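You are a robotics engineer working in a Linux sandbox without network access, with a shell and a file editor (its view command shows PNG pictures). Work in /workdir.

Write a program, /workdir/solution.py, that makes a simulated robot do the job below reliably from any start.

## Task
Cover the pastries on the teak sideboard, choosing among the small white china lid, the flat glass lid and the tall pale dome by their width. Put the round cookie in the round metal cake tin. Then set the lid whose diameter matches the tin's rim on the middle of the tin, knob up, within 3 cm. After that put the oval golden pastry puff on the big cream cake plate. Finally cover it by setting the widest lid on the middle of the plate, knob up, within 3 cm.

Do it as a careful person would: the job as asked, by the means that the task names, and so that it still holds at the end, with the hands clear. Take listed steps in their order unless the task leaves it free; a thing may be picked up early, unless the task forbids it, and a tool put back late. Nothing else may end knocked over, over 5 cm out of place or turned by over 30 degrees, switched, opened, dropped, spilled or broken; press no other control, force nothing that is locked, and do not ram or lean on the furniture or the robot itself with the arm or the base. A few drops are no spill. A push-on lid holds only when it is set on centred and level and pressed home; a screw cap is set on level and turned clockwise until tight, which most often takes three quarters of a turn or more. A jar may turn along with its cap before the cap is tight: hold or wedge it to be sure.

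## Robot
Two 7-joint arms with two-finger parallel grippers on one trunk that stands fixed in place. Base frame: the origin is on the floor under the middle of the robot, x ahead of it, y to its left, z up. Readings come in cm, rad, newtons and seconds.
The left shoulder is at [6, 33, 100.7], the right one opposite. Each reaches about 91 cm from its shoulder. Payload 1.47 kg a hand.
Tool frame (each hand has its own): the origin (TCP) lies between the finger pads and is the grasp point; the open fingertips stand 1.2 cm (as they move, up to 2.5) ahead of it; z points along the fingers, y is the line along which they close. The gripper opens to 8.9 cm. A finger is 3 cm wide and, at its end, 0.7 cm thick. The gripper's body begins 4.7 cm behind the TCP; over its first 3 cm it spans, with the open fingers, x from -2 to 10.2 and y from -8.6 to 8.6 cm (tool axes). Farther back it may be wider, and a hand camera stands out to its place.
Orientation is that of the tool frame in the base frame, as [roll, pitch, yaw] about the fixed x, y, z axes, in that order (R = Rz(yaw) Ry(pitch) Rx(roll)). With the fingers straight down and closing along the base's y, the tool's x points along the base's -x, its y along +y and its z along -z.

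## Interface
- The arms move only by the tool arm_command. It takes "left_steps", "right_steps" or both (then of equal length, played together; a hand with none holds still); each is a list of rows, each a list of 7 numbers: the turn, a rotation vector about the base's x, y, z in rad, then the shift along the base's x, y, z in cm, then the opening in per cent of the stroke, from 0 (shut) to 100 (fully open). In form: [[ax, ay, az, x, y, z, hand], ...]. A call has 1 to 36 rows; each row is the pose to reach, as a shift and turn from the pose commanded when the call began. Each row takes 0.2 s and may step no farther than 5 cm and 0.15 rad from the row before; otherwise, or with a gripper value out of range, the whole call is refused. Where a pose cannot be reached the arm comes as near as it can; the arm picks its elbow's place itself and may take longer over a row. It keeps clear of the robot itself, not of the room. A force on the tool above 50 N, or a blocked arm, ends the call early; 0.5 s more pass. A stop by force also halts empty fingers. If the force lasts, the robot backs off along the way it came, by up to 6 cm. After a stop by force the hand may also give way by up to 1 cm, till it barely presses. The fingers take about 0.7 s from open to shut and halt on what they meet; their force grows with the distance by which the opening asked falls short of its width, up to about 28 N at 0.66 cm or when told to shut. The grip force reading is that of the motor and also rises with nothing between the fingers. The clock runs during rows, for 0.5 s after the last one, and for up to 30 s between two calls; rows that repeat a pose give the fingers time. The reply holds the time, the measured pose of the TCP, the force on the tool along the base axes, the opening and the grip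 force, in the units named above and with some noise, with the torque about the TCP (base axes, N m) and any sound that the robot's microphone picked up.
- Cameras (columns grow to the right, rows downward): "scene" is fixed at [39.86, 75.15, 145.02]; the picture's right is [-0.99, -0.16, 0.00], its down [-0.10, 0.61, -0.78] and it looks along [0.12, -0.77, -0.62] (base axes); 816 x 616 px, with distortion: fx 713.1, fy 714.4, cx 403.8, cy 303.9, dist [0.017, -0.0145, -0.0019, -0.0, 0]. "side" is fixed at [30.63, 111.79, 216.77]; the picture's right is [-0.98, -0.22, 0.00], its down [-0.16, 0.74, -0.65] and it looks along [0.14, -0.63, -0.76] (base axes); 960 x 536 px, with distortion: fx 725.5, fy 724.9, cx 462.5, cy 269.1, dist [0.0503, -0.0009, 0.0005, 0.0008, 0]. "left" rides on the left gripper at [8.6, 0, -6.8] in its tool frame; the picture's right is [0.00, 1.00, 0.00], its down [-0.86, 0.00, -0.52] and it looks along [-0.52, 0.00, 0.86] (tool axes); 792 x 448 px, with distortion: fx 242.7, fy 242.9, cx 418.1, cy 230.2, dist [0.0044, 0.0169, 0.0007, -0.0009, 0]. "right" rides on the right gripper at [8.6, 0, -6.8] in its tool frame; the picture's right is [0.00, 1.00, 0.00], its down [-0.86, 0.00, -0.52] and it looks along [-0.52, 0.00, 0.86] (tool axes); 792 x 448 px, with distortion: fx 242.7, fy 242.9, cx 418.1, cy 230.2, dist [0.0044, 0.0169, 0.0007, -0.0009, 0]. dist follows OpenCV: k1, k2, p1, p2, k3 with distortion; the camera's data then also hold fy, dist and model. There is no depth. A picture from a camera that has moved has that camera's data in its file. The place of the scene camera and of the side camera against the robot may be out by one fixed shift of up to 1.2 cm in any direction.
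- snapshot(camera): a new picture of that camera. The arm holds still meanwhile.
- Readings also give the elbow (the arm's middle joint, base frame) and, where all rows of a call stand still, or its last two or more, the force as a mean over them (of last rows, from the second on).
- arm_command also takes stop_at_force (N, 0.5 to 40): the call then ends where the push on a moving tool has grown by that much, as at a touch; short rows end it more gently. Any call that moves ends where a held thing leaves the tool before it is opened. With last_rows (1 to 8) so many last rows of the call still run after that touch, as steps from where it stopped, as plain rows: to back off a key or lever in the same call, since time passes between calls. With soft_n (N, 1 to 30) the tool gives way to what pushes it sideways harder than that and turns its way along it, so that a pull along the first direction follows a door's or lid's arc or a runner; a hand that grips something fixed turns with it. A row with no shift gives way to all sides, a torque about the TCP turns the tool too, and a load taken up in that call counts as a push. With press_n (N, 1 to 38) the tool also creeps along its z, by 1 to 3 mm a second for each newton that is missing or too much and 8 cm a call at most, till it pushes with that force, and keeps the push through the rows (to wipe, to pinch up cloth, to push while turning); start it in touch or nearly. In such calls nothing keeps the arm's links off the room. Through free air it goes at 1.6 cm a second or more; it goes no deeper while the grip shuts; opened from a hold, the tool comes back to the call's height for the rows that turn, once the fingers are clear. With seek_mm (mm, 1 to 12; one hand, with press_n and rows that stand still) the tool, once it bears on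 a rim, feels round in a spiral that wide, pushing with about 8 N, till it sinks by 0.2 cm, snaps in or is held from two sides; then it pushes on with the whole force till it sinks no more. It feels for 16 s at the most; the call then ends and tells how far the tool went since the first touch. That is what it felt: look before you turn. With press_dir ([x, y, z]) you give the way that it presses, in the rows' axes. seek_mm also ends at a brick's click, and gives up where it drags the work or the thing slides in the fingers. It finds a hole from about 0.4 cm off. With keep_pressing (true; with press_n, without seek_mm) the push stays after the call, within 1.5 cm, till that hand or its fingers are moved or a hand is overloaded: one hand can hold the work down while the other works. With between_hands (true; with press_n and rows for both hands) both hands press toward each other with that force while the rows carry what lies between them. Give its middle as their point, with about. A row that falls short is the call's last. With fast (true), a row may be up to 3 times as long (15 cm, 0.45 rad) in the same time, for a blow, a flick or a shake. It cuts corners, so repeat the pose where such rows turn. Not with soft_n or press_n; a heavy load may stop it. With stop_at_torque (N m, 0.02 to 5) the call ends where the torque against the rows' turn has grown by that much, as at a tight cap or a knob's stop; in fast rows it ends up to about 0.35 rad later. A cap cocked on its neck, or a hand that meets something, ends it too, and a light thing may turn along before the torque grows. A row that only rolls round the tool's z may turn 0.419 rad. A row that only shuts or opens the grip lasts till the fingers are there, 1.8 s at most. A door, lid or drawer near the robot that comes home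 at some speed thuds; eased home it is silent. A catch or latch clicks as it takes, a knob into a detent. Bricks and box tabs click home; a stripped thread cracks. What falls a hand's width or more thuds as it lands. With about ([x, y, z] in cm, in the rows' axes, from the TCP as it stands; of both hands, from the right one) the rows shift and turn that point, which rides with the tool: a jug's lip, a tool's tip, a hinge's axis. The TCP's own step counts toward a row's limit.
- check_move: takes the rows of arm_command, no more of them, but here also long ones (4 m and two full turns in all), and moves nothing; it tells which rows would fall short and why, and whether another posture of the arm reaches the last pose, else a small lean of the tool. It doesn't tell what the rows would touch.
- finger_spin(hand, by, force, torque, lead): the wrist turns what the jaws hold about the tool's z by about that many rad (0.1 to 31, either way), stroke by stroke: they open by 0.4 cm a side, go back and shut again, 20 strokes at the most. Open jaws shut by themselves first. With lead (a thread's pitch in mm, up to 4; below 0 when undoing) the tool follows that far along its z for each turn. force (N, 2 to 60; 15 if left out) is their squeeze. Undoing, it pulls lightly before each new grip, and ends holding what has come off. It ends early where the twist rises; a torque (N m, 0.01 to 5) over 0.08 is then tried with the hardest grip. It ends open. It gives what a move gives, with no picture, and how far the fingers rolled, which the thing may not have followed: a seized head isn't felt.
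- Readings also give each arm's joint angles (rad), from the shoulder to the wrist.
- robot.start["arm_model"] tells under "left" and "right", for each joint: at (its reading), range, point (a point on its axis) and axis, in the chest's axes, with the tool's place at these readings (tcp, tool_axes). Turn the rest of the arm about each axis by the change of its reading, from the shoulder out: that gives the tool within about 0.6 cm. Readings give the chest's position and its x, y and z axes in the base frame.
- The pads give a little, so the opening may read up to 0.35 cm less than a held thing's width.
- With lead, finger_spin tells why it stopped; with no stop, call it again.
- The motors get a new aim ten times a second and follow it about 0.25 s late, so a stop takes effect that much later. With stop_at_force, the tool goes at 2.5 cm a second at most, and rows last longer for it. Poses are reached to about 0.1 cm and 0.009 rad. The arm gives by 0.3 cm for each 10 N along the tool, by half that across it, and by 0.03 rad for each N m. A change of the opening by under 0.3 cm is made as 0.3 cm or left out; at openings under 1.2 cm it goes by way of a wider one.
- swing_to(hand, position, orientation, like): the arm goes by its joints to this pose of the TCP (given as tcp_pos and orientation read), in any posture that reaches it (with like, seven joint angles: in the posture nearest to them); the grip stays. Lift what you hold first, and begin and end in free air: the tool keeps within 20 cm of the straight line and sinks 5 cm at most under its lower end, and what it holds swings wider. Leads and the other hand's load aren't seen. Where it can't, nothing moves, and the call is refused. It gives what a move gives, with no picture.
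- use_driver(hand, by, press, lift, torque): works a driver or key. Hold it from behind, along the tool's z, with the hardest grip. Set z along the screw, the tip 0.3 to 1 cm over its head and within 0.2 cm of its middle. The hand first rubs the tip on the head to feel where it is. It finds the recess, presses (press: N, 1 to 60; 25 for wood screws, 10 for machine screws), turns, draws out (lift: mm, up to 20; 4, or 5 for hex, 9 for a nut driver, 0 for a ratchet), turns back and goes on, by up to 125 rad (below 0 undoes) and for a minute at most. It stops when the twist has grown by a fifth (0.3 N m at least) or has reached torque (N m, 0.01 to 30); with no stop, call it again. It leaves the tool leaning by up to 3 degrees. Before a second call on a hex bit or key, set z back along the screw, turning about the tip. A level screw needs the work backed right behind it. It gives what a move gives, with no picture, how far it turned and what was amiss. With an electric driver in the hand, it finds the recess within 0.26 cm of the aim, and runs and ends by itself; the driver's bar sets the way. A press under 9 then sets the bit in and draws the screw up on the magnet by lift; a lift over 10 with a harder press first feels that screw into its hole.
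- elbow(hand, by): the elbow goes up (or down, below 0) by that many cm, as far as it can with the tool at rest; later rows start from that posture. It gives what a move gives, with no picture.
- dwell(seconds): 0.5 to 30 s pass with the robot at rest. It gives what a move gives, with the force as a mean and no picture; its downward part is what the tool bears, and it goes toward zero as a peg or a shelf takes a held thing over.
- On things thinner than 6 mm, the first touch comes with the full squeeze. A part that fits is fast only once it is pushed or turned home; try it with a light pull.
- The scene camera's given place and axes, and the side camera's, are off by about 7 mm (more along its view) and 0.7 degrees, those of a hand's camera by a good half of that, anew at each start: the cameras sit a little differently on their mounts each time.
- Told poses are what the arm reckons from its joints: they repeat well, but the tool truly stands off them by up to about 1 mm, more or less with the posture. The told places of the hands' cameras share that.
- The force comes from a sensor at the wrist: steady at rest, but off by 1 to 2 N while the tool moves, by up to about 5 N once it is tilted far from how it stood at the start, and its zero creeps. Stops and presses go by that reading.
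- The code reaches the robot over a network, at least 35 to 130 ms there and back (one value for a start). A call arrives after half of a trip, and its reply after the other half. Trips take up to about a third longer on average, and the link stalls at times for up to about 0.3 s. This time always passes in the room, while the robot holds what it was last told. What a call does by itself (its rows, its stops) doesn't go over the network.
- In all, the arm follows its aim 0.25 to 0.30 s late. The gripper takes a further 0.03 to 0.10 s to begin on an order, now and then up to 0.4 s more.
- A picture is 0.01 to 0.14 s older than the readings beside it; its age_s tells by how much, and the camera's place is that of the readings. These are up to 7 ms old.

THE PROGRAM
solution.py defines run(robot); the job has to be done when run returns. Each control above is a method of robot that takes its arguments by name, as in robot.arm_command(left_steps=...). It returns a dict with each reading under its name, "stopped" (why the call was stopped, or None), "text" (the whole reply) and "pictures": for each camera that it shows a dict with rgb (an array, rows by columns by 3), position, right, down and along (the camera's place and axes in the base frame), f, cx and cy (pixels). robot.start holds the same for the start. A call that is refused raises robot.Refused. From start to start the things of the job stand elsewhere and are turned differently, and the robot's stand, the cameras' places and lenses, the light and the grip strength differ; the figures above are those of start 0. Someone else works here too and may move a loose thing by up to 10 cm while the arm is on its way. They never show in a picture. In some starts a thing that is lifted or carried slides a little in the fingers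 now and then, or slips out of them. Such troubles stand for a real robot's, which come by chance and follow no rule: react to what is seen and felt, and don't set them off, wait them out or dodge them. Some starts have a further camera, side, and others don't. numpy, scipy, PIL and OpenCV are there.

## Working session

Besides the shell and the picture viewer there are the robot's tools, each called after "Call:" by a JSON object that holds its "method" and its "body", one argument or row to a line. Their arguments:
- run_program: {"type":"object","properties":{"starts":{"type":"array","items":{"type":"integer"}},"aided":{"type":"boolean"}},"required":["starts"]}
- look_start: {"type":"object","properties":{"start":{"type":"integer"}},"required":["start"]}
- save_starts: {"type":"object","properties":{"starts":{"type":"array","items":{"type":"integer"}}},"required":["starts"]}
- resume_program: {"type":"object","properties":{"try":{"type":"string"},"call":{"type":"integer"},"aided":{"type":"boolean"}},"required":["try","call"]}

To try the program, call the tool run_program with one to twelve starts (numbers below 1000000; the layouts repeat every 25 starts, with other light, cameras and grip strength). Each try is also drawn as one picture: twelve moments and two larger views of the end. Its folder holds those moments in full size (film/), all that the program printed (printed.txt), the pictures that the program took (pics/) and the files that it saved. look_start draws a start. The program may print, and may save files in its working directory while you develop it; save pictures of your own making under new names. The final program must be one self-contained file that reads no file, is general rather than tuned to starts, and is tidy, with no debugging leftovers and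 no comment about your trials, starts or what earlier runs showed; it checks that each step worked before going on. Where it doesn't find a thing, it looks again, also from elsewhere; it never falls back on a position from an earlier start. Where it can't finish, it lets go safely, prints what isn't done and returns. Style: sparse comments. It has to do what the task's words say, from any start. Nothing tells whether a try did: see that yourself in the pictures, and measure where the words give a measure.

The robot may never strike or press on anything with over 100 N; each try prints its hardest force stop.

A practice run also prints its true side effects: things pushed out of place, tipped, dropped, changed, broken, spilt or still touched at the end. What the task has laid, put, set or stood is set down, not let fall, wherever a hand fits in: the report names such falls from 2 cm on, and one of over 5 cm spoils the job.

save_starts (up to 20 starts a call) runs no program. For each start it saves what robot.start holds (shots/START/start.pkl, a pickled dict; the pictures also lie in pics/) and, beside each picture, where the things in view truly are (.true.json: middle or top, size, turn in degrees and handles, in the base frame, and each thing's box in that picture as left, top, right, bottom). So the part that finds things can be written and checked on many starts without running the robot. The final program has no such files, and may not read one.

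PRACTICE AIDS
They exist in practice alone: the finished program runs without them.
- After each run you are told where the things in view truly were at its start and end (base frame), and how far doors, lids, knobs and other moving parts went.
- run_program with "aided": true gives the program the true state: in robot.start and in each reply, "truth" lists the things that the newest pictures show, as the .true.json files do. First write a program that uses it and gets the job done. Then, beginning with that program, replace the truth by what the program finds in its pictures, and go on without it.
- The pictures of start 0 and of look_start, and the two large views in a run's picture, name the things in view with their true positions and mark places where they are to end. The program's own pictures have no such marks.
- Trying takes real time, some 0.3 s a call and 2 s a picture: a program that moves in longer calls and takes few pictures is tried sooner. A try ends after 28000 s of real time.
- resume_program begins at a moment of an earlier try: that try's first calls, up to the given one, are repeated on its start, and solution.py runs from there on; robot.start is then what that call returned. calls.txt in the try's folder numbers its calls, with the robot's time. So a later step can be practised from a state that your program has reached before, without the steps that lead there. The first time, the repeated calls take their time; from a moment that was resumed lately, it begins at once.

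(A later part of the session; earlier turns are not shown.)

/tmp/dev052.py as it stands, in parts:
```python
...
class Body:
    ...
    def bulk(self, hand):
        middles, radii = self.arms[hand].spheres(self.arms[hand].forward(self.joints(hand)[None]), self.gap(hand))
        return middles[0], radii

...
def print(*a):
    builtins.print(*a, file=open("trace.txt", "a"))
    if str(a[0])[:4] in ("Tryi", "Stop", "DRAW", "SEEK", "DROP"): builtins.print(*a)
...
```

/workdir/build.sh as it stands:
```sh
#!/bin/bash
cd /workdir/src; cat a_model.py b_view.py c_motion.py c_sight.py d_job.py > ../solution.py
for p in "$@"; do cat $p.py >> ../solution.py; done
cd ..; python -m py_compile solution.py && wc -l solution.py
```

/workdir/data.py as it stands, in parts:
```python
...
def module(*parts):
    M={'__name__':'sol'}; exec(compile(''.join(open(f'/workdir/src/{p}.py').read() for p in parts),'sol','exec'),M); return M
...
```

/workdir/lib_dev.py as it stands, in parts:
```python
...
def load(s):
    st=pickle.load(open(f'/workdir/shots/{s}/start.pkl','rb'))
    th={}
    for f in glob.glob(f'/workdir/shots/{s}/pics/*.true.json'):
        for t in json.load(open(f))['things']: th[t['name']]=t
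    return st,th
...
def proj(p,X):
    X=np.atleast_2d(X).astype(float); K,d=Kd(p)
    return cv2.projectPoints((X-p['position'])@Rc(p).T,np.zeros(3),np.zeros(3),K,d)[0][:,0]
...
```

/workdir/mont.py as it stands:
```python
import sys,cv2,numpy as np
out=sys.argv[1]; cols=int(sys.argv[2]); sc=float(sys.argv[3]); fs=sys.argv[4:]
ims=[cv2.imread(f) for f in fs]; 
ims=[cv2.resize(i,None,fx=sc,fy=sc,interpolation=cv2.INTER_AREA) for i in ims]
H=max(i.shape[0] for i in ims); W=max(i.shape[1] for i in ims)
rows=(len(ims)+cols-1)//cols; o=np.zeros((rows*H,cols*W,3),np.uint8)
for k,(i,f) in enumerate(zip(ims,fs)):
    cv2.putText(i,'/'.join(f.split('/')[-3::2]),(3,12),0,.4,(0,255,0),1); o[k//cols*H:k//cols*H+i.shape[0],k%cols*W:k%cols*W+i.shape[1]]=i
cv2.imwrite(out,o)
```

Call:
{"method": "run_program", "body": {
  "starts": [4000,4001,4002,4003,4004,4005,4006,4007,4008,4009,4010,4011]
}}

```text
start 4000: the program ran to its end; ended at 142 s after 114 calls; force stops 0; side effects: none; picture: runs/053_start4000/film.png
truly, at the start (base frame, cm): cashew cookie middle [53.1, -13.7, 83.4], turned 81.0 degrees; round cake tin middle [59.0, 0.0, 86.0], turned -90.0 degrees; glass pot lid middle [79.0, 1.0, 85.2], turned -90.0 degrees; curry puff middle [50.3, -23.5, 84.3], turned -128.0 degrees; cake plate middle [63.0, 25.0, 83.9], turned -90.0 degrees; cake dome middle [72.7, -19.0, 89.5], turned -90.0 degrees; china mug lid middle [52.0, 42.0, 84.5], turned -90.0 degrees; big black oven door middle [48.0, -57.4, 103.1], turned to 0.0 degrees (shut 0.0, open 88.0)
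truly, at the end (base frame, cm): cashew cookie middle [59.1, 0.0, 83.7], turned 83.0 degrees; round cake tin middle [59.0, 0.0, 86.0], turned -90.0 degrees; glass pot lid middle [59.0, 0.0, 91.2], turned -100.0 degrees; cake plate middle [63.0, 25.0, 83.9], turned -90.0 degrees; cake dome middle [63.2, 24.9, 90.5], turned -89.0 degrees; big black oven door middle [48.0, -57.4, 103.1], turned to 0.0 degrees (shut 0.0, open 88.0); pink towel middle [56.4, -61.0, 117.3], its own corners [[45.9, -28.8, 103.7], [47.0, -95.9, 104.9], [77.2, -93.2, 113.3], [77.1, -29.3, 113.0]], 69% lying open; back blind slat middle [87.0, 2.2, 145.5], turned to 0.0 degrees (shut -2.0, open 70.0); back blind slat middle [87.0, 9.9, 145.5], turned to 0.0 degrees (shut -2.0, open 70.0)
truly, parts that move: big black oven door turns from 0 (shut) to 88 (open) degrees: 0 at the start, 0 to 0 on the way, 0 at the end; back blind slat turns from -2 (shut) to 70 (open) degrees: 0 at the start, 0 to 0 on the way, 0 at the end; back blind slat turns from -2 (shut) to 70 (open) degrees: 0 at the start, 0 to 0 on the way, 0 at the end; teak sideboard eighth door turns from 0 (shut) to 100 (open) degrees: 0 at the start, 0 to 0 on the way, 0 at the end; back blind slat turns from -2 (shut) to 70 (open) degrees: 0 at the start, 0 to 0 on the way, 0 at the end; back blind slat turns from -2 (shut) to 70 (open) degrees: 0 at the start, 0 to 0 on the way, 0 at the end

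start 4001: the program ran to its end; ended at 150 s after 118 calls; force stops 0; side effects: none; picture: runs/053_start4001/film.png
truly, at the start (base frame, cm): cashew cookie middle [51.4, -22.0, 83.4], turned 22.0 degrees; round cake tin middle [54.0, -5.0, 86.0], turned -90.0 degrees; glass pot lid middle [74.0, -4.0, 85.2], turned -90.0 degrees; curry puff middle [44.8, -25.1, 84.3], turned -87.0 degrees; cake plate middle [58.0, 20.0, 83.9], turned -90.0 degrees; cake dome middle [67.7, -24.0, 89.5], turned -90.0 degrees; china mug lid middle [47.0, 37.0, 84.5], turned -90.0 degrees; drinking glass middle [56.0, 45.0, 88.8], turned -90.0 degrees
truly, at the end (base frame, cm): cashew cookie middle [53.9, -4.9, 83.7], turned 19.0 degrees; round cake tin middle [54.0, -5.0, 86.0], turned -90.0 degrees; glass pot lid middle [53.8, -4.9, 91.2], turned -65.0 degrees; cake plate middle [58.0, 20.0, 83.9], turned -90.0 degrees; cake dome middle [57.8, 20.0, 90.5], turned -87.0 degrees; big black oven door middle [43.0, -62.4, 103.1], turned to 0.0 degrees (shut 0.0, open 88.0); pink towel middle [51.4, -66.0, 117.3], its own corners [[40.9, -33.8, 103.7], [42.0, -100.9, 104.9], [72.2, -98.2, 113.3], [72.1, -34.3, 113.0]], 69% lying open; back blind slat middle [82.0, -2.8, 145.5], turned to 0.0 degrees (shut -2.0, open 70.0); back blind slat middle [82.0, 4.9, 145.5], turned to -0.0 degrees (shut -2.0, open 70.0)
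truly, parts that move: big black oven door turns from 0 (shut) to 88 (open) degrees: 0 at the start, 0 to 0 on the way, 0 at the end; back blind slat turns from -2 (shut) to 70 (open) degrees: 0 at the start, 0 to 0 on the way, 0 at the end; back blind slat turns from -2 (shut) to 70 (open) degrees: 0 at the start, 0 to 0 on the way, -0 at the end; back blind slat turns from -2 (shut) to 70 (open) degrees: 0 at the start, 0 to 0 on the way, 0 at the end; back blind slat turns from -2 (shut) to 70 (open) degrees: 0 at the start, 0 to 0 on the way, 0 at the end; teak sideboard eighth door turns from 0 (shut) to 100 (open) degrees: 0 at the start, 0 to 0 on the way, 0 at the end; back blind slat turns from -2 (shut) to 70 (open) degrees: 0 at the start, 0 to 0 on the way, 0 at the end; back blind slat turns from -2 (shut) to 70 (open) degrees: 0 at the start, 0 to 0 on the way, 0 at the end

start 4002: the program ran to its end; ended at 299 s after 225 calls; force stops 0; side effects: curry puff broken; picture: runs/053_start4002/film.png
truly, at the start (base frame, cm): cashew cookie middle [59.6, -13.8, 83.4], turned 41.0 degrees; round cake tin middle [64.0, 0.0, 86.0], turned -90.0 degrees; glass pot lid middle [84.0, 1.0, 85.2], turned -90.0 degrees; curry puff middle [57.9, -24.6, 84.3], turned -164.0 degrees; cake plate middle [68.0, 25.0, 83.9], turned -90.0 degrees; cake dome middle [77.7, -19.0, 89.5], turned -90.0 degrees
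truly, at the end (base frame, cm): cashew cookie middle [64.0, -0.1, 83.7], turned 40.0 degrees; round cake tin middle [64.0, 0.0, 86.0], turned -90.0 degrees; glass pot lid middle [64.0, -0.1, 91.2], turned -90.0 degrees; cake plate middle [68.0, 25.0, 83.9], turned -90.0 degrees; cake dome middle [68.0, 24.7, 90.5], turned -93.0 degrees; big black oven door middle [53.0, -57.4, 103.1], turned to 0.0 degrees (shut 0.0, open 88.0); pink towel middle [61.4, -61.0, 117.3], its own corners [[50.9, -28.8, 103.7], [52.0, -95.9, 104.9], [82.2, -93.3, 113.3], [82.1, -29.3, 113.0]], 69% lying open
truly, parts that move: big black oven door turns from 0 (shut) to 88 (open) degrees: 0 at the start, 0 to 0 on the way, 0 at the end; back blind slat turns from -2 (shut) to 70 (open) degrees: 0 at the start, 0 to 0 on the way, 0 at the end; back blind slat turns from -2 (shut) to 70 (open) degrees: 0 at the start, 0 to 0 on the way, 0 at the end; teak sideboard eighth door turns from 0 (shut) to 100 (open) degrees: 0 at the start, 0 to 0 on the way, 0 at the end
Trying again: the puff slipped out
Trying again: the puff slipped out
Trying again: the puff slipped out

start 4003: the program ran to its end; ended at 155 s after 119 calls; force stops 0; side effects: none; picture: runs/053_start4003/film.png
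truly, at the start (base frame, cm): cashew cookie middle [51.7, -8.1, 83.4], turned 16.0 degrees; round cake tin middle [60.0, 6.2, 86.0], turned -180.0 degrees; glass pot lid middle [79.0, 6.0, 85.2], turned -90.0 degrees; curry puff middle [49.7, -19.7, 84.3], turned 43.0 degrees; cake plate middle [63.0, 30.0, 83.9], turned -90.0 degrees; cake dome middle [72.7, -14.0, 89.5], turned -90.0 degrees; big black oven door middle [48.0, -52.4, 103.1], turned to 0.0 degrees (shut 0.0, open 88.0)
truly, at the end (base frame, cm): cashew cookie middle [60.0, 6.4, 83.7], turned 19.0 degrees; round cake tin middle [60.0, 6.2, 86.0], turned -180.0 degrees; glass pot lid middle [60.1, 6.5, 91.2], turned -99.0 degrees; cake plate middle [63.0, 30.0, 83.9], turned -90.0 degrees; cake dome middle [63.1, 30.1, 90.5], turned -90.0 degrees; big black oven door middle [48.0, -52.4, 103.1], turned to 0.0 degrees (shut 0.0, open 88.0); pink towel middle [56.4, -56.0, 117.3], its own corners [[46.3, -24.1, 103.6], [47.1, -90.9, 104.9], [77.2, -88.2, 113.3], [77.1, -24.3, 113.0]], 68% lying open; back blind slat middle [87.0, 7.2, 145.5], turned to 0.0 degrees (shut -2.0, open 70.0); back blind slat middle [87.0, 14.9, 145.5], turned to -0.0 degrees (shut -2.0, open 70.0)
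truly, parts that move: big black oven door turns from 0 (shut) to 88 (open) degrees: 0 at the start, 0 to 0 on the way, 0 at the end; back blind slat turns from -2 (shut) to 70 (open) degrees: 0 at the start, 0 to 0 on the way, 0 at the end; teak sideboard eighth door turns from 0 (shut) to 100 (open) degrees: 0 at the start, 0 to 0 on the way, 0 at the end; back blind slat turns from -2 (shut) to 70 (open) degrees: 0 at the start, 0 to 0 on the way, 0 at the end; back blind slat turns from -2 (shut) to 70 (open) degrees: 0 at the start, 0 to 0 on the way, 0 at the end; back blind slat turns from -2 (shut) to 70 (open) degrees: 0 at the start, 0 to 0 on the way, 0 at the end; back blind slat turns from -2 (shut) to 70 (open) degrees: -0 at the start, -0 to -0 on the way, -0 at the end

start 4004: the program ran to its end; ended at 164 s after 131 calls; force stops 0; side effects: none; picture: runs/053_start4004/film.png
truly, at the start (base frame, cm): cashew cookie middle [55.5, -15.0, 83.4], turned 9.0 degrees; round cake tin middle [59.0, 0.0, 86.0], turned -90.0 degrees; glass pot lid middle [79.0, 1.0, 85.2], turned -90.0 degrees; curry puff middle [56.5, -23.3, 84.3], turned 142.0 degrees; cake plate middle [63.0, 25.0, 83.9], turned -90.0 degrees; cake dome middle [72.7, -19.0, 89.5], turned -90.0 degrees; china mug lid middle [52.0, 42.0, 84.5], turned -90.0 degrees; big black oven door middle [48.0, -57.4, 103.1], turned to 0.0 degrees (shut 0.0, open 88.0)
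truly, at the end (base frame, cm): cashew cookie middle [59.1, 0.0, 83.7], turned 11.0 degrees; round cake tin middle [59.0, 0.0, 86.0], turned -90.0 degrees; glass pot lid middle [59.0, 0.0, 91.2], turned -90.0 degrees; cake plate middle [63.0, 25.0, 83.9], turned -90.0 degrees; cake dome middle [63.2, 25.0, 90.5], turned -90.0 degrees; big black oven door middle [48.0, -57.4, 103.1], turned to 0.0 degrees (shut 0.0, open 88.0); pink towel middle [56.4, -61.0, 117.3], its own corners [[45.9, -28.8, 103.7], [47.0, -95.9, 104.9], [77.2, -93.2, 113.3], [77.1, -29.3, 113.0]], 69% lying open; back blind slat middle [87.0, 2.2, 145.5], turned to 0.0 degrees (shut -2.0, open 70.0); back blind slat middle [87.0, 9.9, 145.5], turned to -0.0 degrees (shut -2.0, open 70.0)
truly, parts that move: big black oven door turns from 0 (shut) to 88 (open) degrees: 0 at the start, 0 to 0 on the way, 0 at the end; teak sideboard eighth door turns from 0 (shut) to 100 (open) degrees: 0 at the start, 0 to 0 on the way, 0 at the end; back blind slat turns from -2 (shut) to 70 (open) degrees: 0 at the start, 0 to 0 on the way, 0 at the end; back blind slat turns from -2 (shut) to 70 (open) degrees: 0 at the start, 0 to 0 on the way, 0 at the end; back blind slat turns from -2 (shut) to 70 (open) degrees: 0 at the start, 0 to 0 on the way, 0 at the end; back blind slat turns from -2 (shut) to 70 (open) degrees: -0 at the start, -0 to -0 on the way, -0 at the end
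Trying again: the puff slipped out

start 4005: the program ran to its end; ended at 164 s after 139 calls; force stops 0; side effects: none; picture: runs/053_start4005/film.png
truly, at the start (base frame, cm): cashew cookie middle [54.0, -10.0, 83.4], turned -90.0 degrees; round cake tin middle [55.8, 6.4, 86.0], turned -179.0 degrees; glass pot lid middle [79.0, 6.0, 85.2], turned -90.0 degrees; curry puff middle [57.2, -17.9, 84.3], turned -140.0 degrees; cake plate middle [63.0, 30.0, 83.9], turned -90.0 degrees; cake dome middle [72.7, -14.0, 89.5], turned -90.0 degrees; big black oven door middle [48.0, -52.4, 103.1], turned to 0.0 degrees (shut 0.0, open 88.0); china mug lid middle [52.0, 47.0, 84.5], turned -90.0 degrees
truly, at the end (base frame, cm): cashew cookie middle [55.9, 6.4, 83.7], turned -94.0 degrees; round cake tin middle [55.8, 6.4, 86.0], turned -179.0 degrees; glass pot lid middle [56.0, 6.3, 91.2], turned -84.0 degrees; cake plate middle [63.0, 30.0, 83.9], turned -90.0 degrees; cake dome middle [63.2, 30.0, 90.5], turned -90.0 degrees; big black oven door middle [48.0, -52.4, 103.1], turned to 0.0 degrees (shut 0.0, open 88.0); pink towel middle [56.4, -56.0, 117.3], its own corners [[46.5, -24.2, 103.6], [47.1, -90.9, 104.9], [77.2, -88.2, 113.3], [77.1, -24.3, 113.0]], 68% lying open; back blind slat middle [87.0, 7.2, 145.5], turned to 0.0 degrees (shut -2.0, open 70.0); back blind slat middle [87.0, 14.9, 145.5], turned to 0.0 degrees (shut -2.0, open 70.0)
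truly, parts that move: big black oven door turns from 0 (shut) to 88 (open) degrees: 0 at the start, 0 to 0 on the way, 0 at the end; back blind slat turns from -2 (shut) to 70 (open) degrees: 0 at the start, 0 to 0 on the way, 0 at the end; back blind slat turns from -2 (shut) to 70 (open) degrees: 0 at the start, 0 to 0 on the way, 0 at the end; back blind slat turns from -2 (shut) to 70 (open) degrees: 0 at the start, 0 to 0 on the way, 0 at the end; teak sideboard eighth door turns from 0 (shut) to 100 (open) degrees: 0 at the start, 0 to 0 on the way, 0 at the end; back blind slat turns from -2 (shut) to 70 (open) degrees: 0 at the start, 0 to 0 on the way, 0 at the end; back blind slat turns from -2 (shut) to 70 (open) degrees: 0 at the start, 0 to 0 on the way, 0 at the end; back blind slat turns from -2 (shut) to 70 (open) degrees: 0 at the start, 0 to 0 on the way, 0 at the end

start 4006: the program ran to its end; ended at 146 s after 114 calls; force stops 0; side effects: none; picture: runs/053_start4006/film.png
truly, at the start (base frame, cm): cashew cookie middle [56.2, -14.8, 83.4], turned 42.0 degrees; round cake tin middle [59.0, 0.0, 86.0], turned -90.0 degrees; glass pot lid middle [79.0, 1.0, 85.2], turned -90.0 degrees; curry puff middle [50.6, -24.0, 84.3], turned 135.0 degrees; cake plate middle [63.0, 25.0, 83.9], turned -90.0 degrees; cake dome middle [72.7, -19.0, 89.5], turned -90.0 degrees; china mug lid middle [52.0, 42.0, 84.5], turned -90.0 degrees; drinking glass middle [61.0, 50.0, 88.8], turned -90.0 degrees
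truly, at the end (base frame, cm): cashew cookie middle [59.1, -0.1, 83.7], turned 42.0 degrees; round cake tin middle [59.0, 0.0, 86.0], turned -90.0 degrees; glass pot lid middle [59.1, -0.1, 91.2], turned -82.0 degrees; cake plate middle [63.0, 25.0, 83.9], turned -90.0 degrees; cake dome middle [63.4, 24.7, 90.5], turned -90.0 degrees; big black oven door middle [48.0, -57.4, 103.1], turned to 0.0 degrees (shut 0.0, open 88.0); pink towel middle [56.4, -61.0, 117.3], its own corners [[45.9, -28.8, 103.7], [47.0, -95.9, 104.9], [77.2, -93.2, 113.3], [77.1, -29.3, 113.0]], 69% lying open; back blind slat middle [87.0, 2.2, 145.5], turned to 0.0 degrees (shut -2.0, open 70.0); back blind slat middle [87.0, 9.9, 145.5], turned to 0.0 degrees (shut -2.0, open 70.0)
truly, parts that move: big black oven door turns from 0 (shut) to 88 (open) degrees: 0 at the start, 0 to 0 on the way, 0 at the end; teak sideboard eighth door turns from 0 (shut) to 100 (open) degrees: 0 at the start, 0 to 0 on the way, 0 at the end; back blind slat turns from -2 (shut) to 70 (open) degrees: 0 at the start, 0 to 0 on the way, 0 at the end; back blind slat turns from -2 (shut) to 70 (open) degrees: 0 at the start, 0 to 0 on the way, 0 at the end; back blind slat turns from -2 (shut) to 70 (open) degrees: 0 at the start, 0 to 0 on the way, 0 at the end; back blind slat turns from -2 (shut) to 70 (open) degrees: 0 at the start, 0 to 0 on the way, 0 at the end

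start 4007: the program ran to its end; ended at 204 s after 163 calls; force stops 0; side effects: none; picture: runs/053_start4007/film.png
truly, at the start (base frame, cm): cashew cookie middle [50.2, -16.3, 83.4], turned -44.0 degrees; round cake tin middle [59.0, 0.0, 86.0], turned -90.0 degrees; glass pot lid middle [79.0, 1.0, 85.2], turned -90.0 degrees; curry puff middle [52.1, -23.3, 84.3], turned 6.0 degrees; cake plate middle [63.0, 25.0, 83.9], turned -90.0 degrees; cake dome middle [72.7, -19.0, 89.5], turned -90.0 degrees; china mug lid middle [52.0, 42.0, 84.5], turned -90.0 degrees; drinking glass middle [61.0, 50.0, 88.8], turned -90.0 degrees; drinking glass middle [75.0, 42.0, 88.8], turned -90.0 degrees; big black oven door middle [48.0, -57.4, 103.1], turned to 0.0 degrees (shut 0.0, open 88.0)
truly, at the end (base frame, cm): cashew cookie middle [59.2, -0.1, 83.7], turned -47.0 degrees; round cake tin middle [59.0, 0.0, 86.0], turned -90.0 degrees; glass pot lid middle [58.9, -0.1, 91.2], turned -84.0 degrees; cake plate middle [63.0, 25.0, 83.9], turned -90.0 degrees; cake dome middle [63.3, 24.9, 90.5], turned -85.0 degrees; big black oven door middle [48.0, -57.4, 103.1], turned to 0.0 degrees (shut 0.0, open 88.0); pink towel middle [56.4, -61.0, 117.3], its own corners [[45.9, -28.8, 103.7], [47.0, -95.9, 104.9], [77.2, -93.2, 113.3], [77.1, -29.3, 113.0]], 69% lying open; back blind slat middle [87.0, 2.2, 145.5], turned to 0.0 degrees (shut -2.0, open 70.0); back blind slat middle [87.0, 9.9, 145.5], turned to 0.0 degrees (shut -2.0, open 70.0)
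truly, parts that move: big black oven door turns from 0 (shut) to 88 (open) degrees: 0 at the start, 0 to 0 on the way, 0 at the end; teak sideboard eighth door turns from 0 (shut) to 100 (open) degrees: 0 at the start, 0 to 0 on the way, 0 at the end; back blind slat turns from -2 (shut) to 70 (open) degrees: 0 at the start, 0 to 0 on the way, 0 at the end; back blind slat turns from -2 (shut) to 70 (open) degrees: 0 at the start, 0 to 0 on the way, 0 at the end; back blind slat turns from -2 (shut) to 70 (open) degrees: 0 at the start, 0 to 0 on the way, 0 at the end; back blind slat turns from -2 (shut) to 70 (open) degrees: 0 at the start, 0 to 0 on the way, 0 at the end
Trying again: the puff slipped out

start 4008: the program ran to its end; ended at 177 s after 139 calls; force stops 0; side effects: none; picture: runs/053_start4008/film.png
truly, at the start (base frame, cm): cashew cookie middle [52.3, -13.9, 83.4], turned 170.0 degrees; round cake tin middle [59.0, 1.3, 86.0], turned 87.0 degrees; glass pot lid middle [79.0, 1.0, 85.2], turned -90.0 degrees; curry puff middle [50.2, -25.4, 84.3], turned 26.0 degrees; cake plate middle [63.0, 25.0, 83.9], turned -90.0 degrees; cake dome middle [72.7, -19.0, 89.5], turned -90.0 degrees; china mug lid middle [52.0, 42.0, 84.5], turned -90.0 degrees
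truly, at the end (base frame, cm): cashew cookie middle [59.1, 1.4, 83.7], turned 170.0 degrees; round cake tin middle [59.0, 1.3, 86.0], turned 87.0 degrees; glass pot lid middle [59.0, 1.5, 91.2], turned -79.0 degrees; cake plate middle [63.0, 25.0, 83.9], turned -90.0 degrees; cake dome middle [63.4, 25.1, 90.5], turned -89.0 degrees; big black oven door middle [48.0, -57.3, 103.1], turned to 0.0 degrees (shut 0.0, open 88.0); pink towel middle [56.4, -61.0, 117.3], its own corners [[45.9, -28.8, 103.7], [47.1, -95.9, 104.9], [77.2, -93.2, 113.3], [77.1, -29.3, 113.0]], 69% lying open; back blind slat middle [87.0, 2.2, 145.5], turned to 0.0 degrees (shut -2.0, open 70.0); back blind slat middle [87.0, 9.9, 145.5], turned to 0.0 degrees (shut -2.0, open 70.0)
truly, parts that move: big black oven door turns from 0 (shut) to 88 (open) degrees: 0 at the start, 0 to 0 on the way, 0 at the end; back blind slat turns from -2 (shut) to 70 (open) degrees: 0 at the start, 0 to 0 on the way, 0 at the end; back blind slat turns from -2 (shut) to 70 (open) degrees: 0 at the start, 0 to 0 on the way, 0 at the end; teak sideboard eighth door turns from 0 (shut) to 100 (open) degrees: 0 at the start, 0 to 0 on the way, 0 at the end; back blind slat turns from -2 (shut) to 70 (open) degrees: 0 at the start, 0 to 0 on the way, 0 at the end; back blind slat turns from -2 (shut) to 70 (open) degrees: 0 at the start, 0 to 0 on the way, 0 at the end; back blind slat turns from -2 (shut) to 70 (open) degrees: 0 at the start, 0 to 0 on the way, 0 at the end

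start 4009: the program ran to its end; ended at 189 s after 148 calls; force stops 0; side effects: back blind slat37 was changed; picture: runs/053_start4009/film.png
truly, at the start (base frame, cm): cashew cookie middle [44.0, -22.6, 83.4], turned 88.0 degrees; round cake tin middle [54.0, -5.0, 86.0], turned -90.0 degrees; glass pot lid middle [74.0, -4.0, 85.2], turned -90.0 degrees; curry puff middle [52.7, -22.8, 84.3], turned 109.0 degrees; cake plate middle [58.0, 20.0, 83.9], turned -90.0 degrees; cake dome middle [67.7, -24.0, 89.5], turned -90.0 degrees; big black oven door middle [43.0, -62.4, 103.1], turned to 0.0 degrees (shut 0.0, open 88.0); china mug lid middle [47.0, 37.0, 84.5], turned -90.0 degrees; pink towel middle [51.4, -66.0, 117.3], its own corners [[41.0, -33.9, 103.6], [42.1, -100.9, 104.9], [72.2, -98.2, 113.3], [72.1, -34.3, 113.0]], 69% lying open; drinking glass middle [56.0, 45.0, 88.8], turned -90.0 degrees
truly, at the end (base frame, cm): cashew cookie middle [53.8, -4.9, 83.7], turned 89.0 degrees; round cake tin middle [54.0, -5.0, 86.0], turned -90.0 degrees; glass pot lid middle [53.9, -5.0, 91.2], turned -116.0 degrees; cake plate middle [58.0, 20.0, 83.9], turned -90.0 degrees; cake dome middle [57.8, 20.0, 90.5], turned -90.0 degrees; big black oven door middle [43.0, -62.4, 103.1], turned to 0.0 degrees (shut 0.0, open 88.0); pink towel middle [51.4, -66.0, 117.3], its own corners [[41.0, -33.9, 103.6], [42.1, -100.9, 104.9], [72.2, -98.2, 113.3], [72.1, -34.3, 113.0]], 69% lying open; back blind slat middle [82.0, -2.8, 145.5], turned to 10.5 degrees (shut -2.0, open 70.0); back blind slat middle [82.0, 4.9, 145.5], turned to 10.5 degrees (shut -2.0, open 70.0)
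truly, parts that move: big black oven door turns from 0 (shut) to 88 (open) degrees: 0 at the start, 0 to 0 on the way, 0 at the end; back blind slat turns from -2 (shut) to 70 (open) degrees: 0 at the start, 0 to 10.5 on the way, 10.5 at the end; back blind slat turns from -2 (shut) to 70 (open) degrees: 0 at the start, 0 to 10.5 on the way, 10.5 at the end; back blind slat turns from -2 (shut) to 70 (open) degrees: 0 at the start, 0 to 10.5 on the way, 10.5 at the end; teak sideboard eighth door turns from 0 (shut) to 100 (open) degrees: 0 at the start, 0 to 0 on the way, 0 at the end; back blind slat turns from -2 (shut) to 70 (open) degrees: 10.5 at the start, 10.5 to 10.5 on the way, 10.5 at the end; back blind slat turns from -2 (shut) to 70 (open) degrees: 10.5 at the start, 10.5 to 10.5 on the way, 10.5 at the end

start 4010: the program ran to its end; ended at 251 s after 196 calls; force stops 0; side effects: none; picture: runs/053_start4010/film.png
truly, at the start (base frame, cm): cashew cookie middle [28.6, -43.6, 83.4], turned 121.0 degrees; round cake tin middle [45.3, -38.2, 86.0], turned -135.0 degrees; glass pot lid middle [60.1, -51.6, 85.2], turned -135.0 degrees; curry puff middle [22.4, -50.3, 84.3], turned 108.0 degrees; cake plate middle [65.8, -23.3, 83.9], turned -135.0 degrees; cake dome middle [41.6, -61.3, 89.5], turned -135.0 degrees; china mug lid middle [70.0, -3.5, 84.5], turned -135.0 degrees; back blind slat middle [55.8, -67.2, 145.5], turned to 0.0 degrees (shut -2.0, open 70.0); back blind slat middle [50.4, -72.6, 145.5], turned to 0.0 degrees (shut -2.0, open 70.0); back blind slat middle [61.2, -61.8, 145.5], turned to 0.0 degrees (shut -2.0, open 70.0)
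truly, at the end (base frame, cm): cashew cookie middle [45.4, -38.3, 83.7], turned 175.0 degrees; round cake tin middle [45.3, -38.2, 86.0], turned -135.0 degrees; glass pot lid middle [45.4, -38.1, 91.2], turned -162.0 degrees; curry puff middle [65.8, -23.7, 85.1], turned -116.0 degrees; cake plate middle [65.8, -23.3, 83.9], turned -135.0 degrees; cake dome middle [65.8, -23.6, 90.5], turned -82.0 degrees; back blind slat middle [66.6, -56.4, 145.5], turned to 0.0 degrees (shut -2.0, open 70.0)
truly, parts that move: back blind slat turns from -2 (shut) to 70 (open) degrees: 0 at the start, 0 to 0 on the way, 0 at the end; back blind slat turns from -2 (shut) to 70 (open) degrees: 0 at the start, 0 to 0 on the way, 0 at the end; back blind slat turns from -2 (shut) to 70 (open) degrees: 0 at the start, 0 to 0 on the way, 0 at the end; back blind slat turns from -2 (shut) to 70 (open) degrees: 0 at the start, 0 to 0 on the way, 0 at the end; back blind slat turns from -2 (shut) to 70 (open) degrees: 0 at the start, 0 to 0 on the way, 0 at the end; back blind slat turns from -2 (shut) to 70 (open) degrees: 0 at the start, 0 to 0 on the way, 0 at the end; big black oven door turns from 0 (shut) to 88 (open) degrees: 0 at the start, 0 to 0 on the way, 0 at the end; teak sideboard eighth door turns from 0 (shut) to 100 (open) degrees: 0 at the start, 0 to 0 on the way, 0 at the end
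Trying again: the puff slipped out
Trying again: the dome slipped out

start 4011: the program ran to its end; ended at 190 s after 152 calls; force stops 0; side effects: none; picture: runs/053_start4011/film.png
truly, at the start (base frame, cm): cashew cookie middle [62.9, -9.1, 83.4], turned -11.0 degrees; round cake tin middle [64.0, 5.0, 86.0], turned -90.0 degrees; glass pot lid middle [84.0, 6.0, 85.2], turned -90.0 degrees; curry puff middle [59.6, -18.7, 84.3], turned -156.0 degrees; cake plate middle [68.0, 30.0, 83.9], turned -90.0 degrees; cake dome middle [77.7, -14.0, 89.5], turned -90.0 degrees
truly, at the end (base frame, cm): cashew cookie middle [64.1, 5.2, 83.7], turned -12.0 degrees; round cake tin middle [64.0, 5.0, 86.0], turned -90.0 degrees; glass pot lid middle [64.0, 5.2, 91.2], turned -100.0 degrees; cake plate middle [68.0, 30.0, 83.9], turned -90.0 degrees; cake dome middle [68.3, 30.1, 90.5], turned -90.0 degrees; big black oven door middle [53.0, -52.3, 103.1], turned to 0.0 degrees (shut 0.0, open 88.0); pink towel middle [61.4, -56.0, 117.3], its own corners [[50.9, -23.8, 103.7], [52.1, -90.9, 104.9], [82.2, -88.2, 113.3], [82.1, -24.3, 113.0]], 69% lying open; back blind slat middle [92.0, 7.2, 145.5], turned to 0.0 degrees (shut -2.0, open 70.0); back blind slat middle [92.0, 14.9, 145.5], turned to -0.0 degrees (shut -2.0, open 70.0); back blind slat middle [92.0, -0.4, 145.5], turned to 0.0 degrees (shut -2.0, open 70.0)
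truly, parts that move: big black oven door turns from 0 (shut) to 88 (open) degrees: 0 at the start, 0 to 0 on the way, 0 at the end; back blind slat turns from -2 (shut) to 70 (open) degrees: 0 at the start, 0 to 0 on the way, 0 at the end; back blind slat turns from -2 (shut) to 70 (open) degrees: 0 at the start, 0 to 0 on the way, -0 at the end; teak sideboard eighth door turns from 0 (shut) to 100 (open) degrees: 0 at the start, 0 to 0 on the way, 0 at the end; back blind slat turns from -2 (shut) to 70 (open) degrees: 0 at the start, 0 to 0 on the way, 0 at the end; back blind slat turns from -2 (shut) to 70 (open) degrees: 0 at the start, 0 to 0 on the way, 0 at the end
```

```bash
cd /workdir; for r in 053_start4009 053_start4002; do echo $r; cat runs/$r/calls.txt | awk '$4 ~ /^arm/{printf "%s:%d ", $1, $2} $4 ~ /^snap/{printf "."}'; echo; done; P=runs/053_start4009/pics; python mont.py m.png 6 0.36 $(ls $P/*_scene.png | head -18)
```

```text
053_start4009
1:7 2:10 3:14 .5:18 ...9:22 .11:24 12:27 13:27 ...17:30 18:31 19:33 20:34 21:37 ...25:41 26:43 27:44 28:46 29:47 ...33:51 ...37:56 .39:57 ...43:63 ...47:69 .49:71 ...53:75 54:75 55:76 56:79 57:80 58:81 59:83 60:84 61:86 ...65:89 ...69:94 .71:96 ...75:99 76:101 77:104 78:107 ...82:109 83:110 84:112 85:113 86:114 ...90:119 ...94:123 .96:125 ...100:128 101:129 102:130 103:131 104:132 105:133 106:134 107:136 108:141 ...112:143 113:145 114:148 115:149 116:151 ...120:157 ...124:162 .126:164 ...130:166 131:168 132:170 133:175 ...137:178 138:179 139:181 140:182 141:183 ...145:188 ...
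053_start4002
1:7 2:10 3:13 .5:18 ...9:23 .11:25 12:28 13:29 ...17:31 18:33 19:34 20:35 21:38 ...25:42 26:44 27:45 28:46 29:48 ...33:55 ...37:59 .39:61 ...43:64 44:65 45:70 46:72 ...50:74 51:75 52:77 53:78 54:79 ...58:87 ...62:91 .64:94 ...68:96 69:97 70:98 71:99 72:100 73:101 74:102 75:103 ...79:110 ...83:115 .85:117 ...89:119 90:120 91:121 92:122 93:123 94:124 95:126 ...99:138 100:142 101:146 ...105:151 .107:153 ...111:155 112:156 113:157 114:158 115:159 116:160 117:161 ...121:169 ...125:173 .127:174 ...131:181 ...135:185 .137:187 ...141:194 ...145:198 .147:200 ...151:202 152:203 153:205 154:206 155:207 156:208 157:209 158:210 159:211 160:216 161:217 162:219 163:221 164:222 165:223 ...169:230 170:234 ...174:238 .176:241 ...180:242 181:244 182:245 183:246 184:247 185:252 ...189:254 190:256 191:259 192:260 193:261 ...197:268 ...201:272 .203:275 ...207:277 208:279 209:281 210:286 ...214:289 215:290 216:292 217:293 218:294 ...222:298 ...
```

View /workdir/m.png

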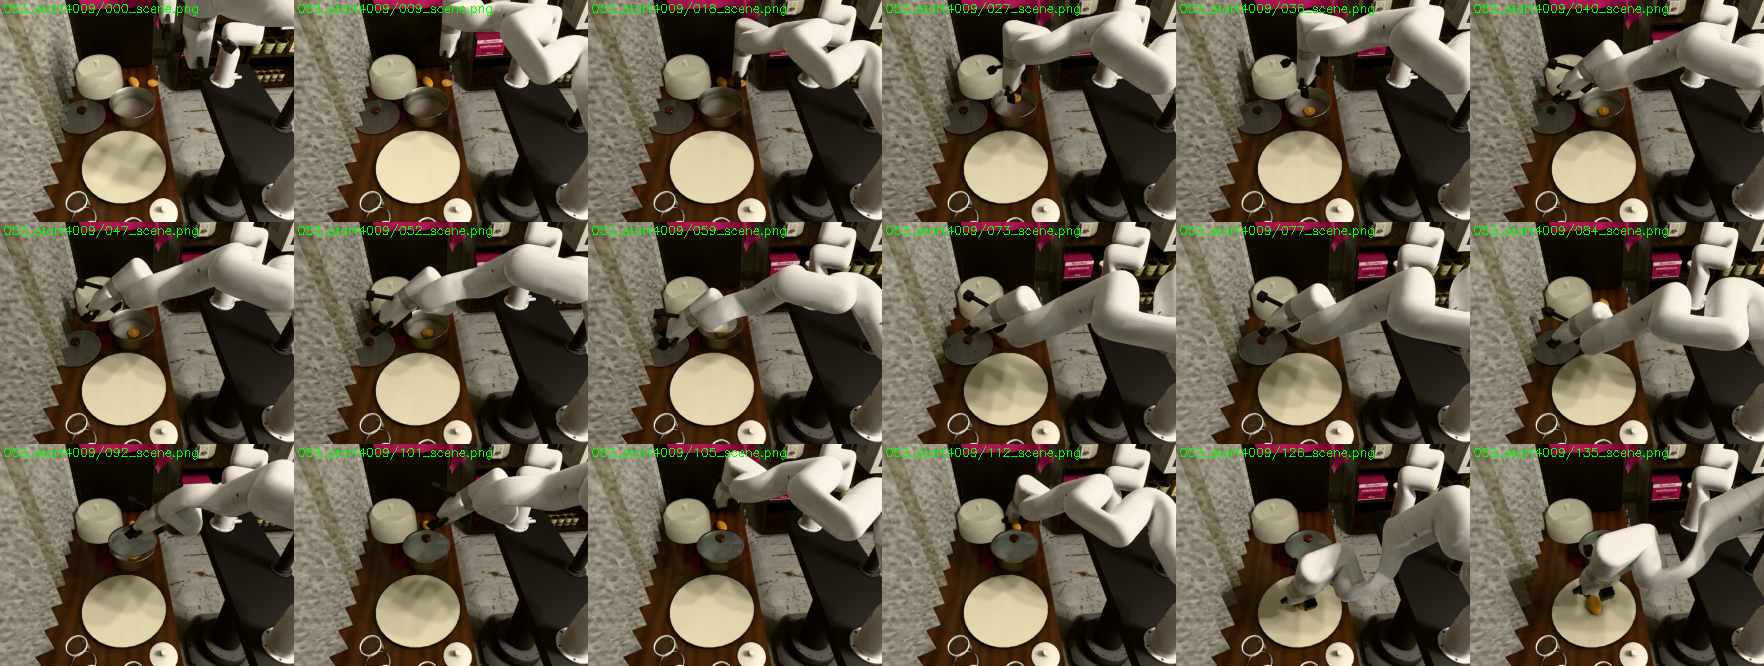

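```bash
cd /workdir; cat > probe.py <<'E'
def run(robot):
    s = robot.start
    for h in ("left",):
        print(h, s[h + "_tcp_pos"], s[h + "_orientation"], "F", s[h + "_force"], "gap", s[h + "_finger_gap"], "grip", s[h + "_finger_force"], s.get("stopped"))
E
cp probe.py solution.py; python - <<'E'
import json,glob,numpy as np
for f in sorted(glob.glob('/workdir/runs/053_start4009/pics/0[3-8]*_left.json')):
    p=json.load(open(f)); print(f[-13:-5],np.round(p['position'],1),np.round(p['along'],2))
E
```

```text
035_left [ 61.   -8.7 103.1] [-0.42  0.23 -0.88]
039_left [ 70.3  -3.1 107.4] [ 0.24 -0.06 -0.97]
043_left [ 73.3  -3.7 101.6] [ 0.23 -0.05 -0.97]
046_left [ 70.5  -3.  108.5] [ 0.23 -0.05 -0.97]
051_left [ 71.8   2.  107.3] [ 0.3   0.   -0.96]
056_left [ 74.1   1.  101.7] [ 0.3   0.   -0.96]
058_left [75.7  1.1 99.2] [ 0.3   0.   -0.96]
072_left [ 68.4   2.4 107.5] [ 0.25 -0.15 -0.96]
076_left [ 68.5   2.7 107.3] [ 0.23 -0.13 -0.96]
080_left [ 71.1   0.8 101.6] [ 0.23 -0.11 -0.97]
083_left [72.4  0.2 99.2] [ 0.23 -0.12 -0.97]
```

Call:
{"method": "resume_program", "body": {
  "try": "053_start4009",
  "call": 49
}}

```text
start 4009: the program ran to its end; ended at 72 s after 0 calls; force stops 0; side effects: none; picture: runs/054_start4009/film.png
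truly, at the start (base frame, cm): cashew cookie middle [44.0, -22.6, 83.4], turned 88.0 degrees; round cake tin middle [54.0, -5.0, 86.0], turned -90.0 degrees; glass pot lid middle [74.0, -4.0, 85.2], turned -90.0 degrees; curry puff middle [52.7, -22.8, 84.3], turned 109.0 degrees; cake plate middle [58.0, 20.0, 83.9], turned -90.0 degrees; cake dome middle [67.7, -24.0, 89.5], turned -90.0 degrees; big black oven door middle [43.0, -62.4, 103.1], turned to 0.0 degrees (shut 0.0, open 88.0); china mug lid middle [47.0, 37.0, 84.5], turned -90.0 degrees; pink towel middle [51.4, -66.0, 117.3], its own corners [[41.0, -33.9, 103.6], [42.1, -100.9, 104.9], [72.2, -98.2, 113.3], [72.1, -34.3, 113.0]], 69% lying open; drinking glass middle [56.0, 45.0, 88.8], turned -90.0 degrees
truly, at the end (base frame, cm): cashew cookie middle [53.8, -4.9, 83.7], turned 89.0 degrees; round cake tin middle [54.0, -5.0, 86.0], turned -90.0 degrees; glass pot lid middle [75.9, 1.0, 85.2], turned -89.0 degrees; curry puff middle [52.7, -22.8, 84.3], turned 109.0 degrees; cake plate middle [58.0, 20.0, 83.9], turned -90.0 degrees; cake dome middle [67.7, -24.0, 89.5], turned -90.0 degrees; big black oven door middle [43.0, -62.4, 103.1], turned to 0.0 degrees (shut 0.0, open 88.0); drinking glass middle [70.0, 37.0, 88.8], turned -90.0 degrees; pink towel middle [51.4, -66.0, 117.3], its own corners [[41.0, -33.9, 103.6], [42.1, -100.9, 104.9], [72.2, -98.2, 113.3], [72.1, -34.3, 113.0]], 69% lying open; thai tea box middle [53.2, -2.1, 52.1], turned -82.0 degrees; drinking glass middle [66.0, 45.0, 88.8], turned -90.0 degrees
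truly, parts that move: big black oven door turns from 0 (shut) to 88 (open) degrees: 0 at the start, 0 to 0 on the way, 0 at the end; back blind slat turns from -2 (shut) to 70 (open) degrees: 0 at the start, 0 to 0 on the way, 0 at the end; back blind slat turns from -2 (shut) to 70 (open) degrees: 0 at the start, 0 to 0 on the way, 0 at the end; back blind slat turns from -2 (shut) to 70 (open) degrees: 0 at the start, 0 to 0 on the way, 0 at the end; teak sideboard eighth door turns from 0 (shut) to 100 (open) degrees: 0 at the start, 0 to 0 on the way, 0 at the end
left [75.05, 1.1, 88.25] [3.14, -0.845, 0.007] F [0.7, -0.9, 0.0] gap 5.92 grip 0.0 None
```

Call:
{"method": "resume_program", "body": {
  "try": "053_start4009",
  "call": 56
}}

```text
start 4009: the program ran to its end; ended at 80 s after 0 calls; force stops 0; side effects: back blind slat37 was changed; soup pot lid is still touched; picture: runs/055_start4009/film.png
truly, at the start (base frame, cm): cashew cookie middle [44.0, -22.6, 83.4], turned 88.0 degrees; round cake tin middle [54.0, -5.0, 86.0], turned -90.0 degrees; glass pot lid middle [74.0, -4.0, 85.2], turned -90.0 degrees; curry puff middle [52.7, -22.8, 84.3], turned 109.0 degrees; cake plate middle [58.0, 20.0, 83.9], turned -90.0 degrees; cake dome middle [67.7, -24.0, 89.5], turned -90.0 degrees; big black oven door middle [43.0, -62.4, 103.1], turned to 0.0 degrees (shut 0.0, open 88.0); china mug lid middle [47.0, 37.0, 84.5], turned -90.0 degrees; pink towel middle [51.4, -66.0, 117.3], its own corners [[41.0, -33.9, 103.6], [42.1, -100.9, 104.9], [72.2, -98.2, 113.3], [72.1, -34.3, 113.0]], 69% lying open; drinking glass middle [56.0, 45.0, 88.8], turned -90.0 degrees
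truly, at the end (base frame, cm): cashew cookie middle [53.8, -4.9, 83.7], turned 89.0 degrees; round cake tin middle [54.0, -5.0, 86.0], turned -90.0 degrees; glass pot lid middle [72.3, 0.2, 85.5], turned -112.0 degrees; curry puff middle [52.7, -22.8, 84.3], turned 109.0 degrees; cake plate middle [58.0, 20.0, 83.9], turned -90.0 degrees; cake dome middle [67.7, -24.0, 89.5], turned -90.0 degrees; big black oven door middle [43.0, -62.4, 103.1], turned to 0.0 degrees (shut 0.0, open 88.0); drinking glass middle [70.0, 37.0, 88.8], turned -90.0 degrees; pink towel middle [51.4, -66.0, 117.3], its own corners [[41.0, -33.9, 103.6], [42.1, -100.9, 104.9], [72.2, -98.2, 113.3], [72.1, -34.3, 113.0]], 69% lying open; thai tea box middle [53.2, -2.1, 52.1], turned -82.0 degrees; china mug lid middle [47.0, 37.0, 84.5], turned -90.0 degrees; drinking glass middle [66.0, 45.0, 88.8], turned -90.0 degrees; thai tea box middle [53.0, -15.4, 52.1], turned -82.0 degrees
truly, parts that move: big black oven door turns from 0 (shut) to 88 (open) degrees: 0 at the start, 0 to 0 on the way, 0 at the end
left [71.11, 0.99, 89.34] [3.133, -0.846, -0.527] F [0.3, 0.2, -1.7] gap 3.52 grip 23.8 None
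```

```bash
cd /workdir; cat > camz.py <<'E'
import numpy as np,cv2
from data import module,load
from lib_dev import proj
M=module('a_model','b_view','c_motion','c_sight','d_job'); ims=[]
for n,c,h in ((2010,'scene','left'),(2010,'scene','right'),(616,'scene','left'),(616,'side','left'),(600,'scene','left'),(603,'side','left')):
    st,th=load(n)
    class R: start=st
    j=M['Job'](R); mid,rad=j.bulk(h); p=st['pictures'][c]; cam=st['pictures'][h]['position']
    u=proj(p,cam)[0]; s=p['f']/((np.array(cam)-p['position'])@p['along']); k=300/(16*s)
    im=cv2.warpAffine(np.clip((p['rgb'][:,:,::-1]/255.)**.55*255,0,255).astype(np.uint8),np.array([[k,0,150-k*u[0]],[0,k,150-k*u[1]]]),(300,300),flags=cv2.INTER_CUBIC)
    for m,r in zip(mid,rad):
        if np.linalg.norm(m-cam)<4.5: cv2.circle(im,tuple(((proj(p,m)[0]-u)*k+150).astype(int).tolist()),int(r*s*k),(0,255,0),1)
    ims.append(im)
cv2.imwrite('m.png',np.vstack([np.hstack(ims[:3]),np.hstack(ims[3:])]))
E
python camz.py; ./build.sh dev aided_tail
```

```text
1295 solution.py
```

View /workdir/m.png

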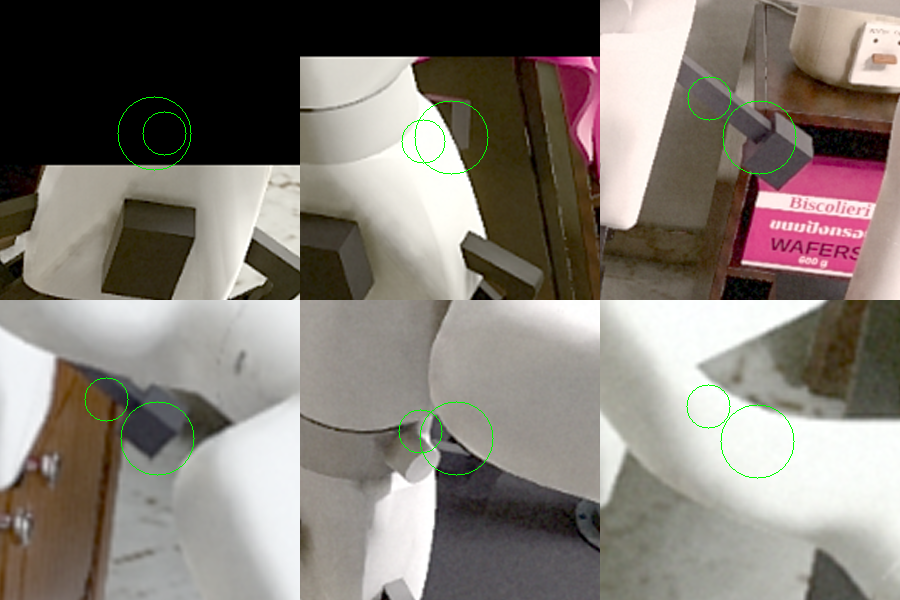

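Call:
{"method": "run_program", "body": {
  "starts": [4002,4007],
  "aided": true
}}

```text
start 4002: the program ran to its end; ended at 188 s after 143 calls; force stops 0; side effects: none; picture: runs/056_start4002/film.png
truly, at the start (base frame, cm): cashew cookie middle [59.6, -13.8, 83.4], turned 41.0 degrees; round cake tin middle [64.0, 0.0, 86.0], turned -90.0 degrees; glass pot lid middle [84.0, 1.0, 85.2], turned -90.0 degrees; curry puff middle [57.9, -24.6, 84.3], turned -164.0 degrees; cake plate middle [68.0, 25.0, 83.9], turned -90.0 degrees; cake dome middle [77.7, -19.0, 89.5], turned -90.0 degrees
truly, at the end (base frame, cm): cashew cookie middle [64.0, -0.1, 83.7], turned 40.0 degrees; round cake tin middle [64.0, 0.0, 86.0], turned -90.0 degrees; glass pot lid middle [64.0, -0.1, 91.2], turned -90.0 degrees; cake plate middle [68.0, 25.0, 83.9], turned -90.0 degrees; cake dome middle [67.9, 24.7, 90.5], turned -81.0 degrees; big black oven door middle [53.0, -57.4, 103.1], turned to 0.0 degrees (shut 0.0, open 88.0); pink towel middle [61.4, -61.0, 117.3], its own corners [[50.9, -28.8, 103.7], [52.0, -95.9, 104.9], [82.2, -93.3, 113.3], [82.1, -29.3, 113.0]], 69% lying open
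truly, parts that move: big black oven door turns from 0 (shut) to 88 (open) degrees: 0 at the start, 0 to 0 on the way, 0 at the end; back blind slat turns from -2 (shut) to 70 (open) degrees: 0 at the start, 0 to 0 on the way, 0 at the end; back blind slat turns from -2 (shut) to 70 (open) degrees: 0 at the start, 0 to 0 on the way, 0 at the end; teak sideboard eighth door turns from 0 (shut) to 100 (open) degrees: 0 at the start, 0 to 0 on the way, 0 at the end

start 4007: the program ran to its end; ended at 184 s after 143 calls; force stops 0; side effects: none; picture: runs/056_start4007/film.png
truly, at the start (base frame, cm): cashew cookie middle [50.2, -16.3, 83.4], turned -44.0 degrees; round cake tin middle [59.0, 0.0, 86.0], turned -90.0 degrees; glass pot lid middle [79.0, 1.0, 85.2], turned -90.0 degrees; curry puff middle [52.1, -23.3, 84.3], turned 6.0 degrees; cake plate middle [63.0, 25.0, 83.9], turned -90.0 degrees; cake dome middle [72.7, -19.0, 89.5], turned -90.0 degrees; china mug lid middle [52.0, 42.0, 84.5], turned -90.0 degrees; drinking glass middle [61.0, 50.0, 88.8], turned -90.0 degrees; drinking glass middle [75.0, 42.0, 88.8], turned -90.0 degrees; big black oven door middle [48.0, -57.4, 103.1], turned to 0.0 degrees (shut 0.0, open 88.0)
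truly, at the end (base frame, cm): cashew cookie middle [59.0, 0.0, 83.7], turned -47.0 degrees; round cake tin middle [59.0, 0.0, 86.0], turned -90.0 degrees; glass pot lid middle [59.1, 0.0, 91.2], turned -90.0 degrees; cake plate middle [63.0, 25.0, 83.9], turned -90.0 degrees; cake dome middle [63.3, 24.9, 90.5], turned -87.0 degrees; big black oven door middle [48.0, -57.4, 103.1], turned to 0.0 degrees (shut 0.0, open 88.0); pink towel middle [56.4, -61.0, 117.3], its own corners [[45.9, -28.8, 103.7], [47.0, -95.9, 104.9], [77.2, -93.2, 113.3], [77.1, -29.3, 113.0]], 69% lying open; back blind slat middle [87.0, 2.2, 145.5], turned to 0.0 degrees (shut -2.0, open 70.0); back blind slat middle [87.0, 9.9, 145.5], turned to 0.0 degrees (shut -2.0, open 70.0)
truly, parts that move: big black oven door turns from 0 (shut) to 88 (open) degrees: 0 at the start, 0 to 0 on the way, 0 at the end; teak sideboard eighth door turns from 0 (shut) to 100 (open) degrees: 0 at the start, 0 to 0 on the way, 0 at the end; back blind slat turns from -2 (shut) to 70 (open) degrees: 0 at the start, 0 to 0 on the way, 0 at the end; back blind slat turns from -2 (shut) to 70 (open) degrees: 0 at the start, 0 to 0 on the way, 0 at the end; back blind slat turns from -2 (shut) to 70 (open) degrees: 0 at the start, 0 to 0 on the way, 0 at the end; back blind slat turns from -2 (shut) to 70 (open) degrees: 0 at the start, 0 to 0 on the way, 0 at the end
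```

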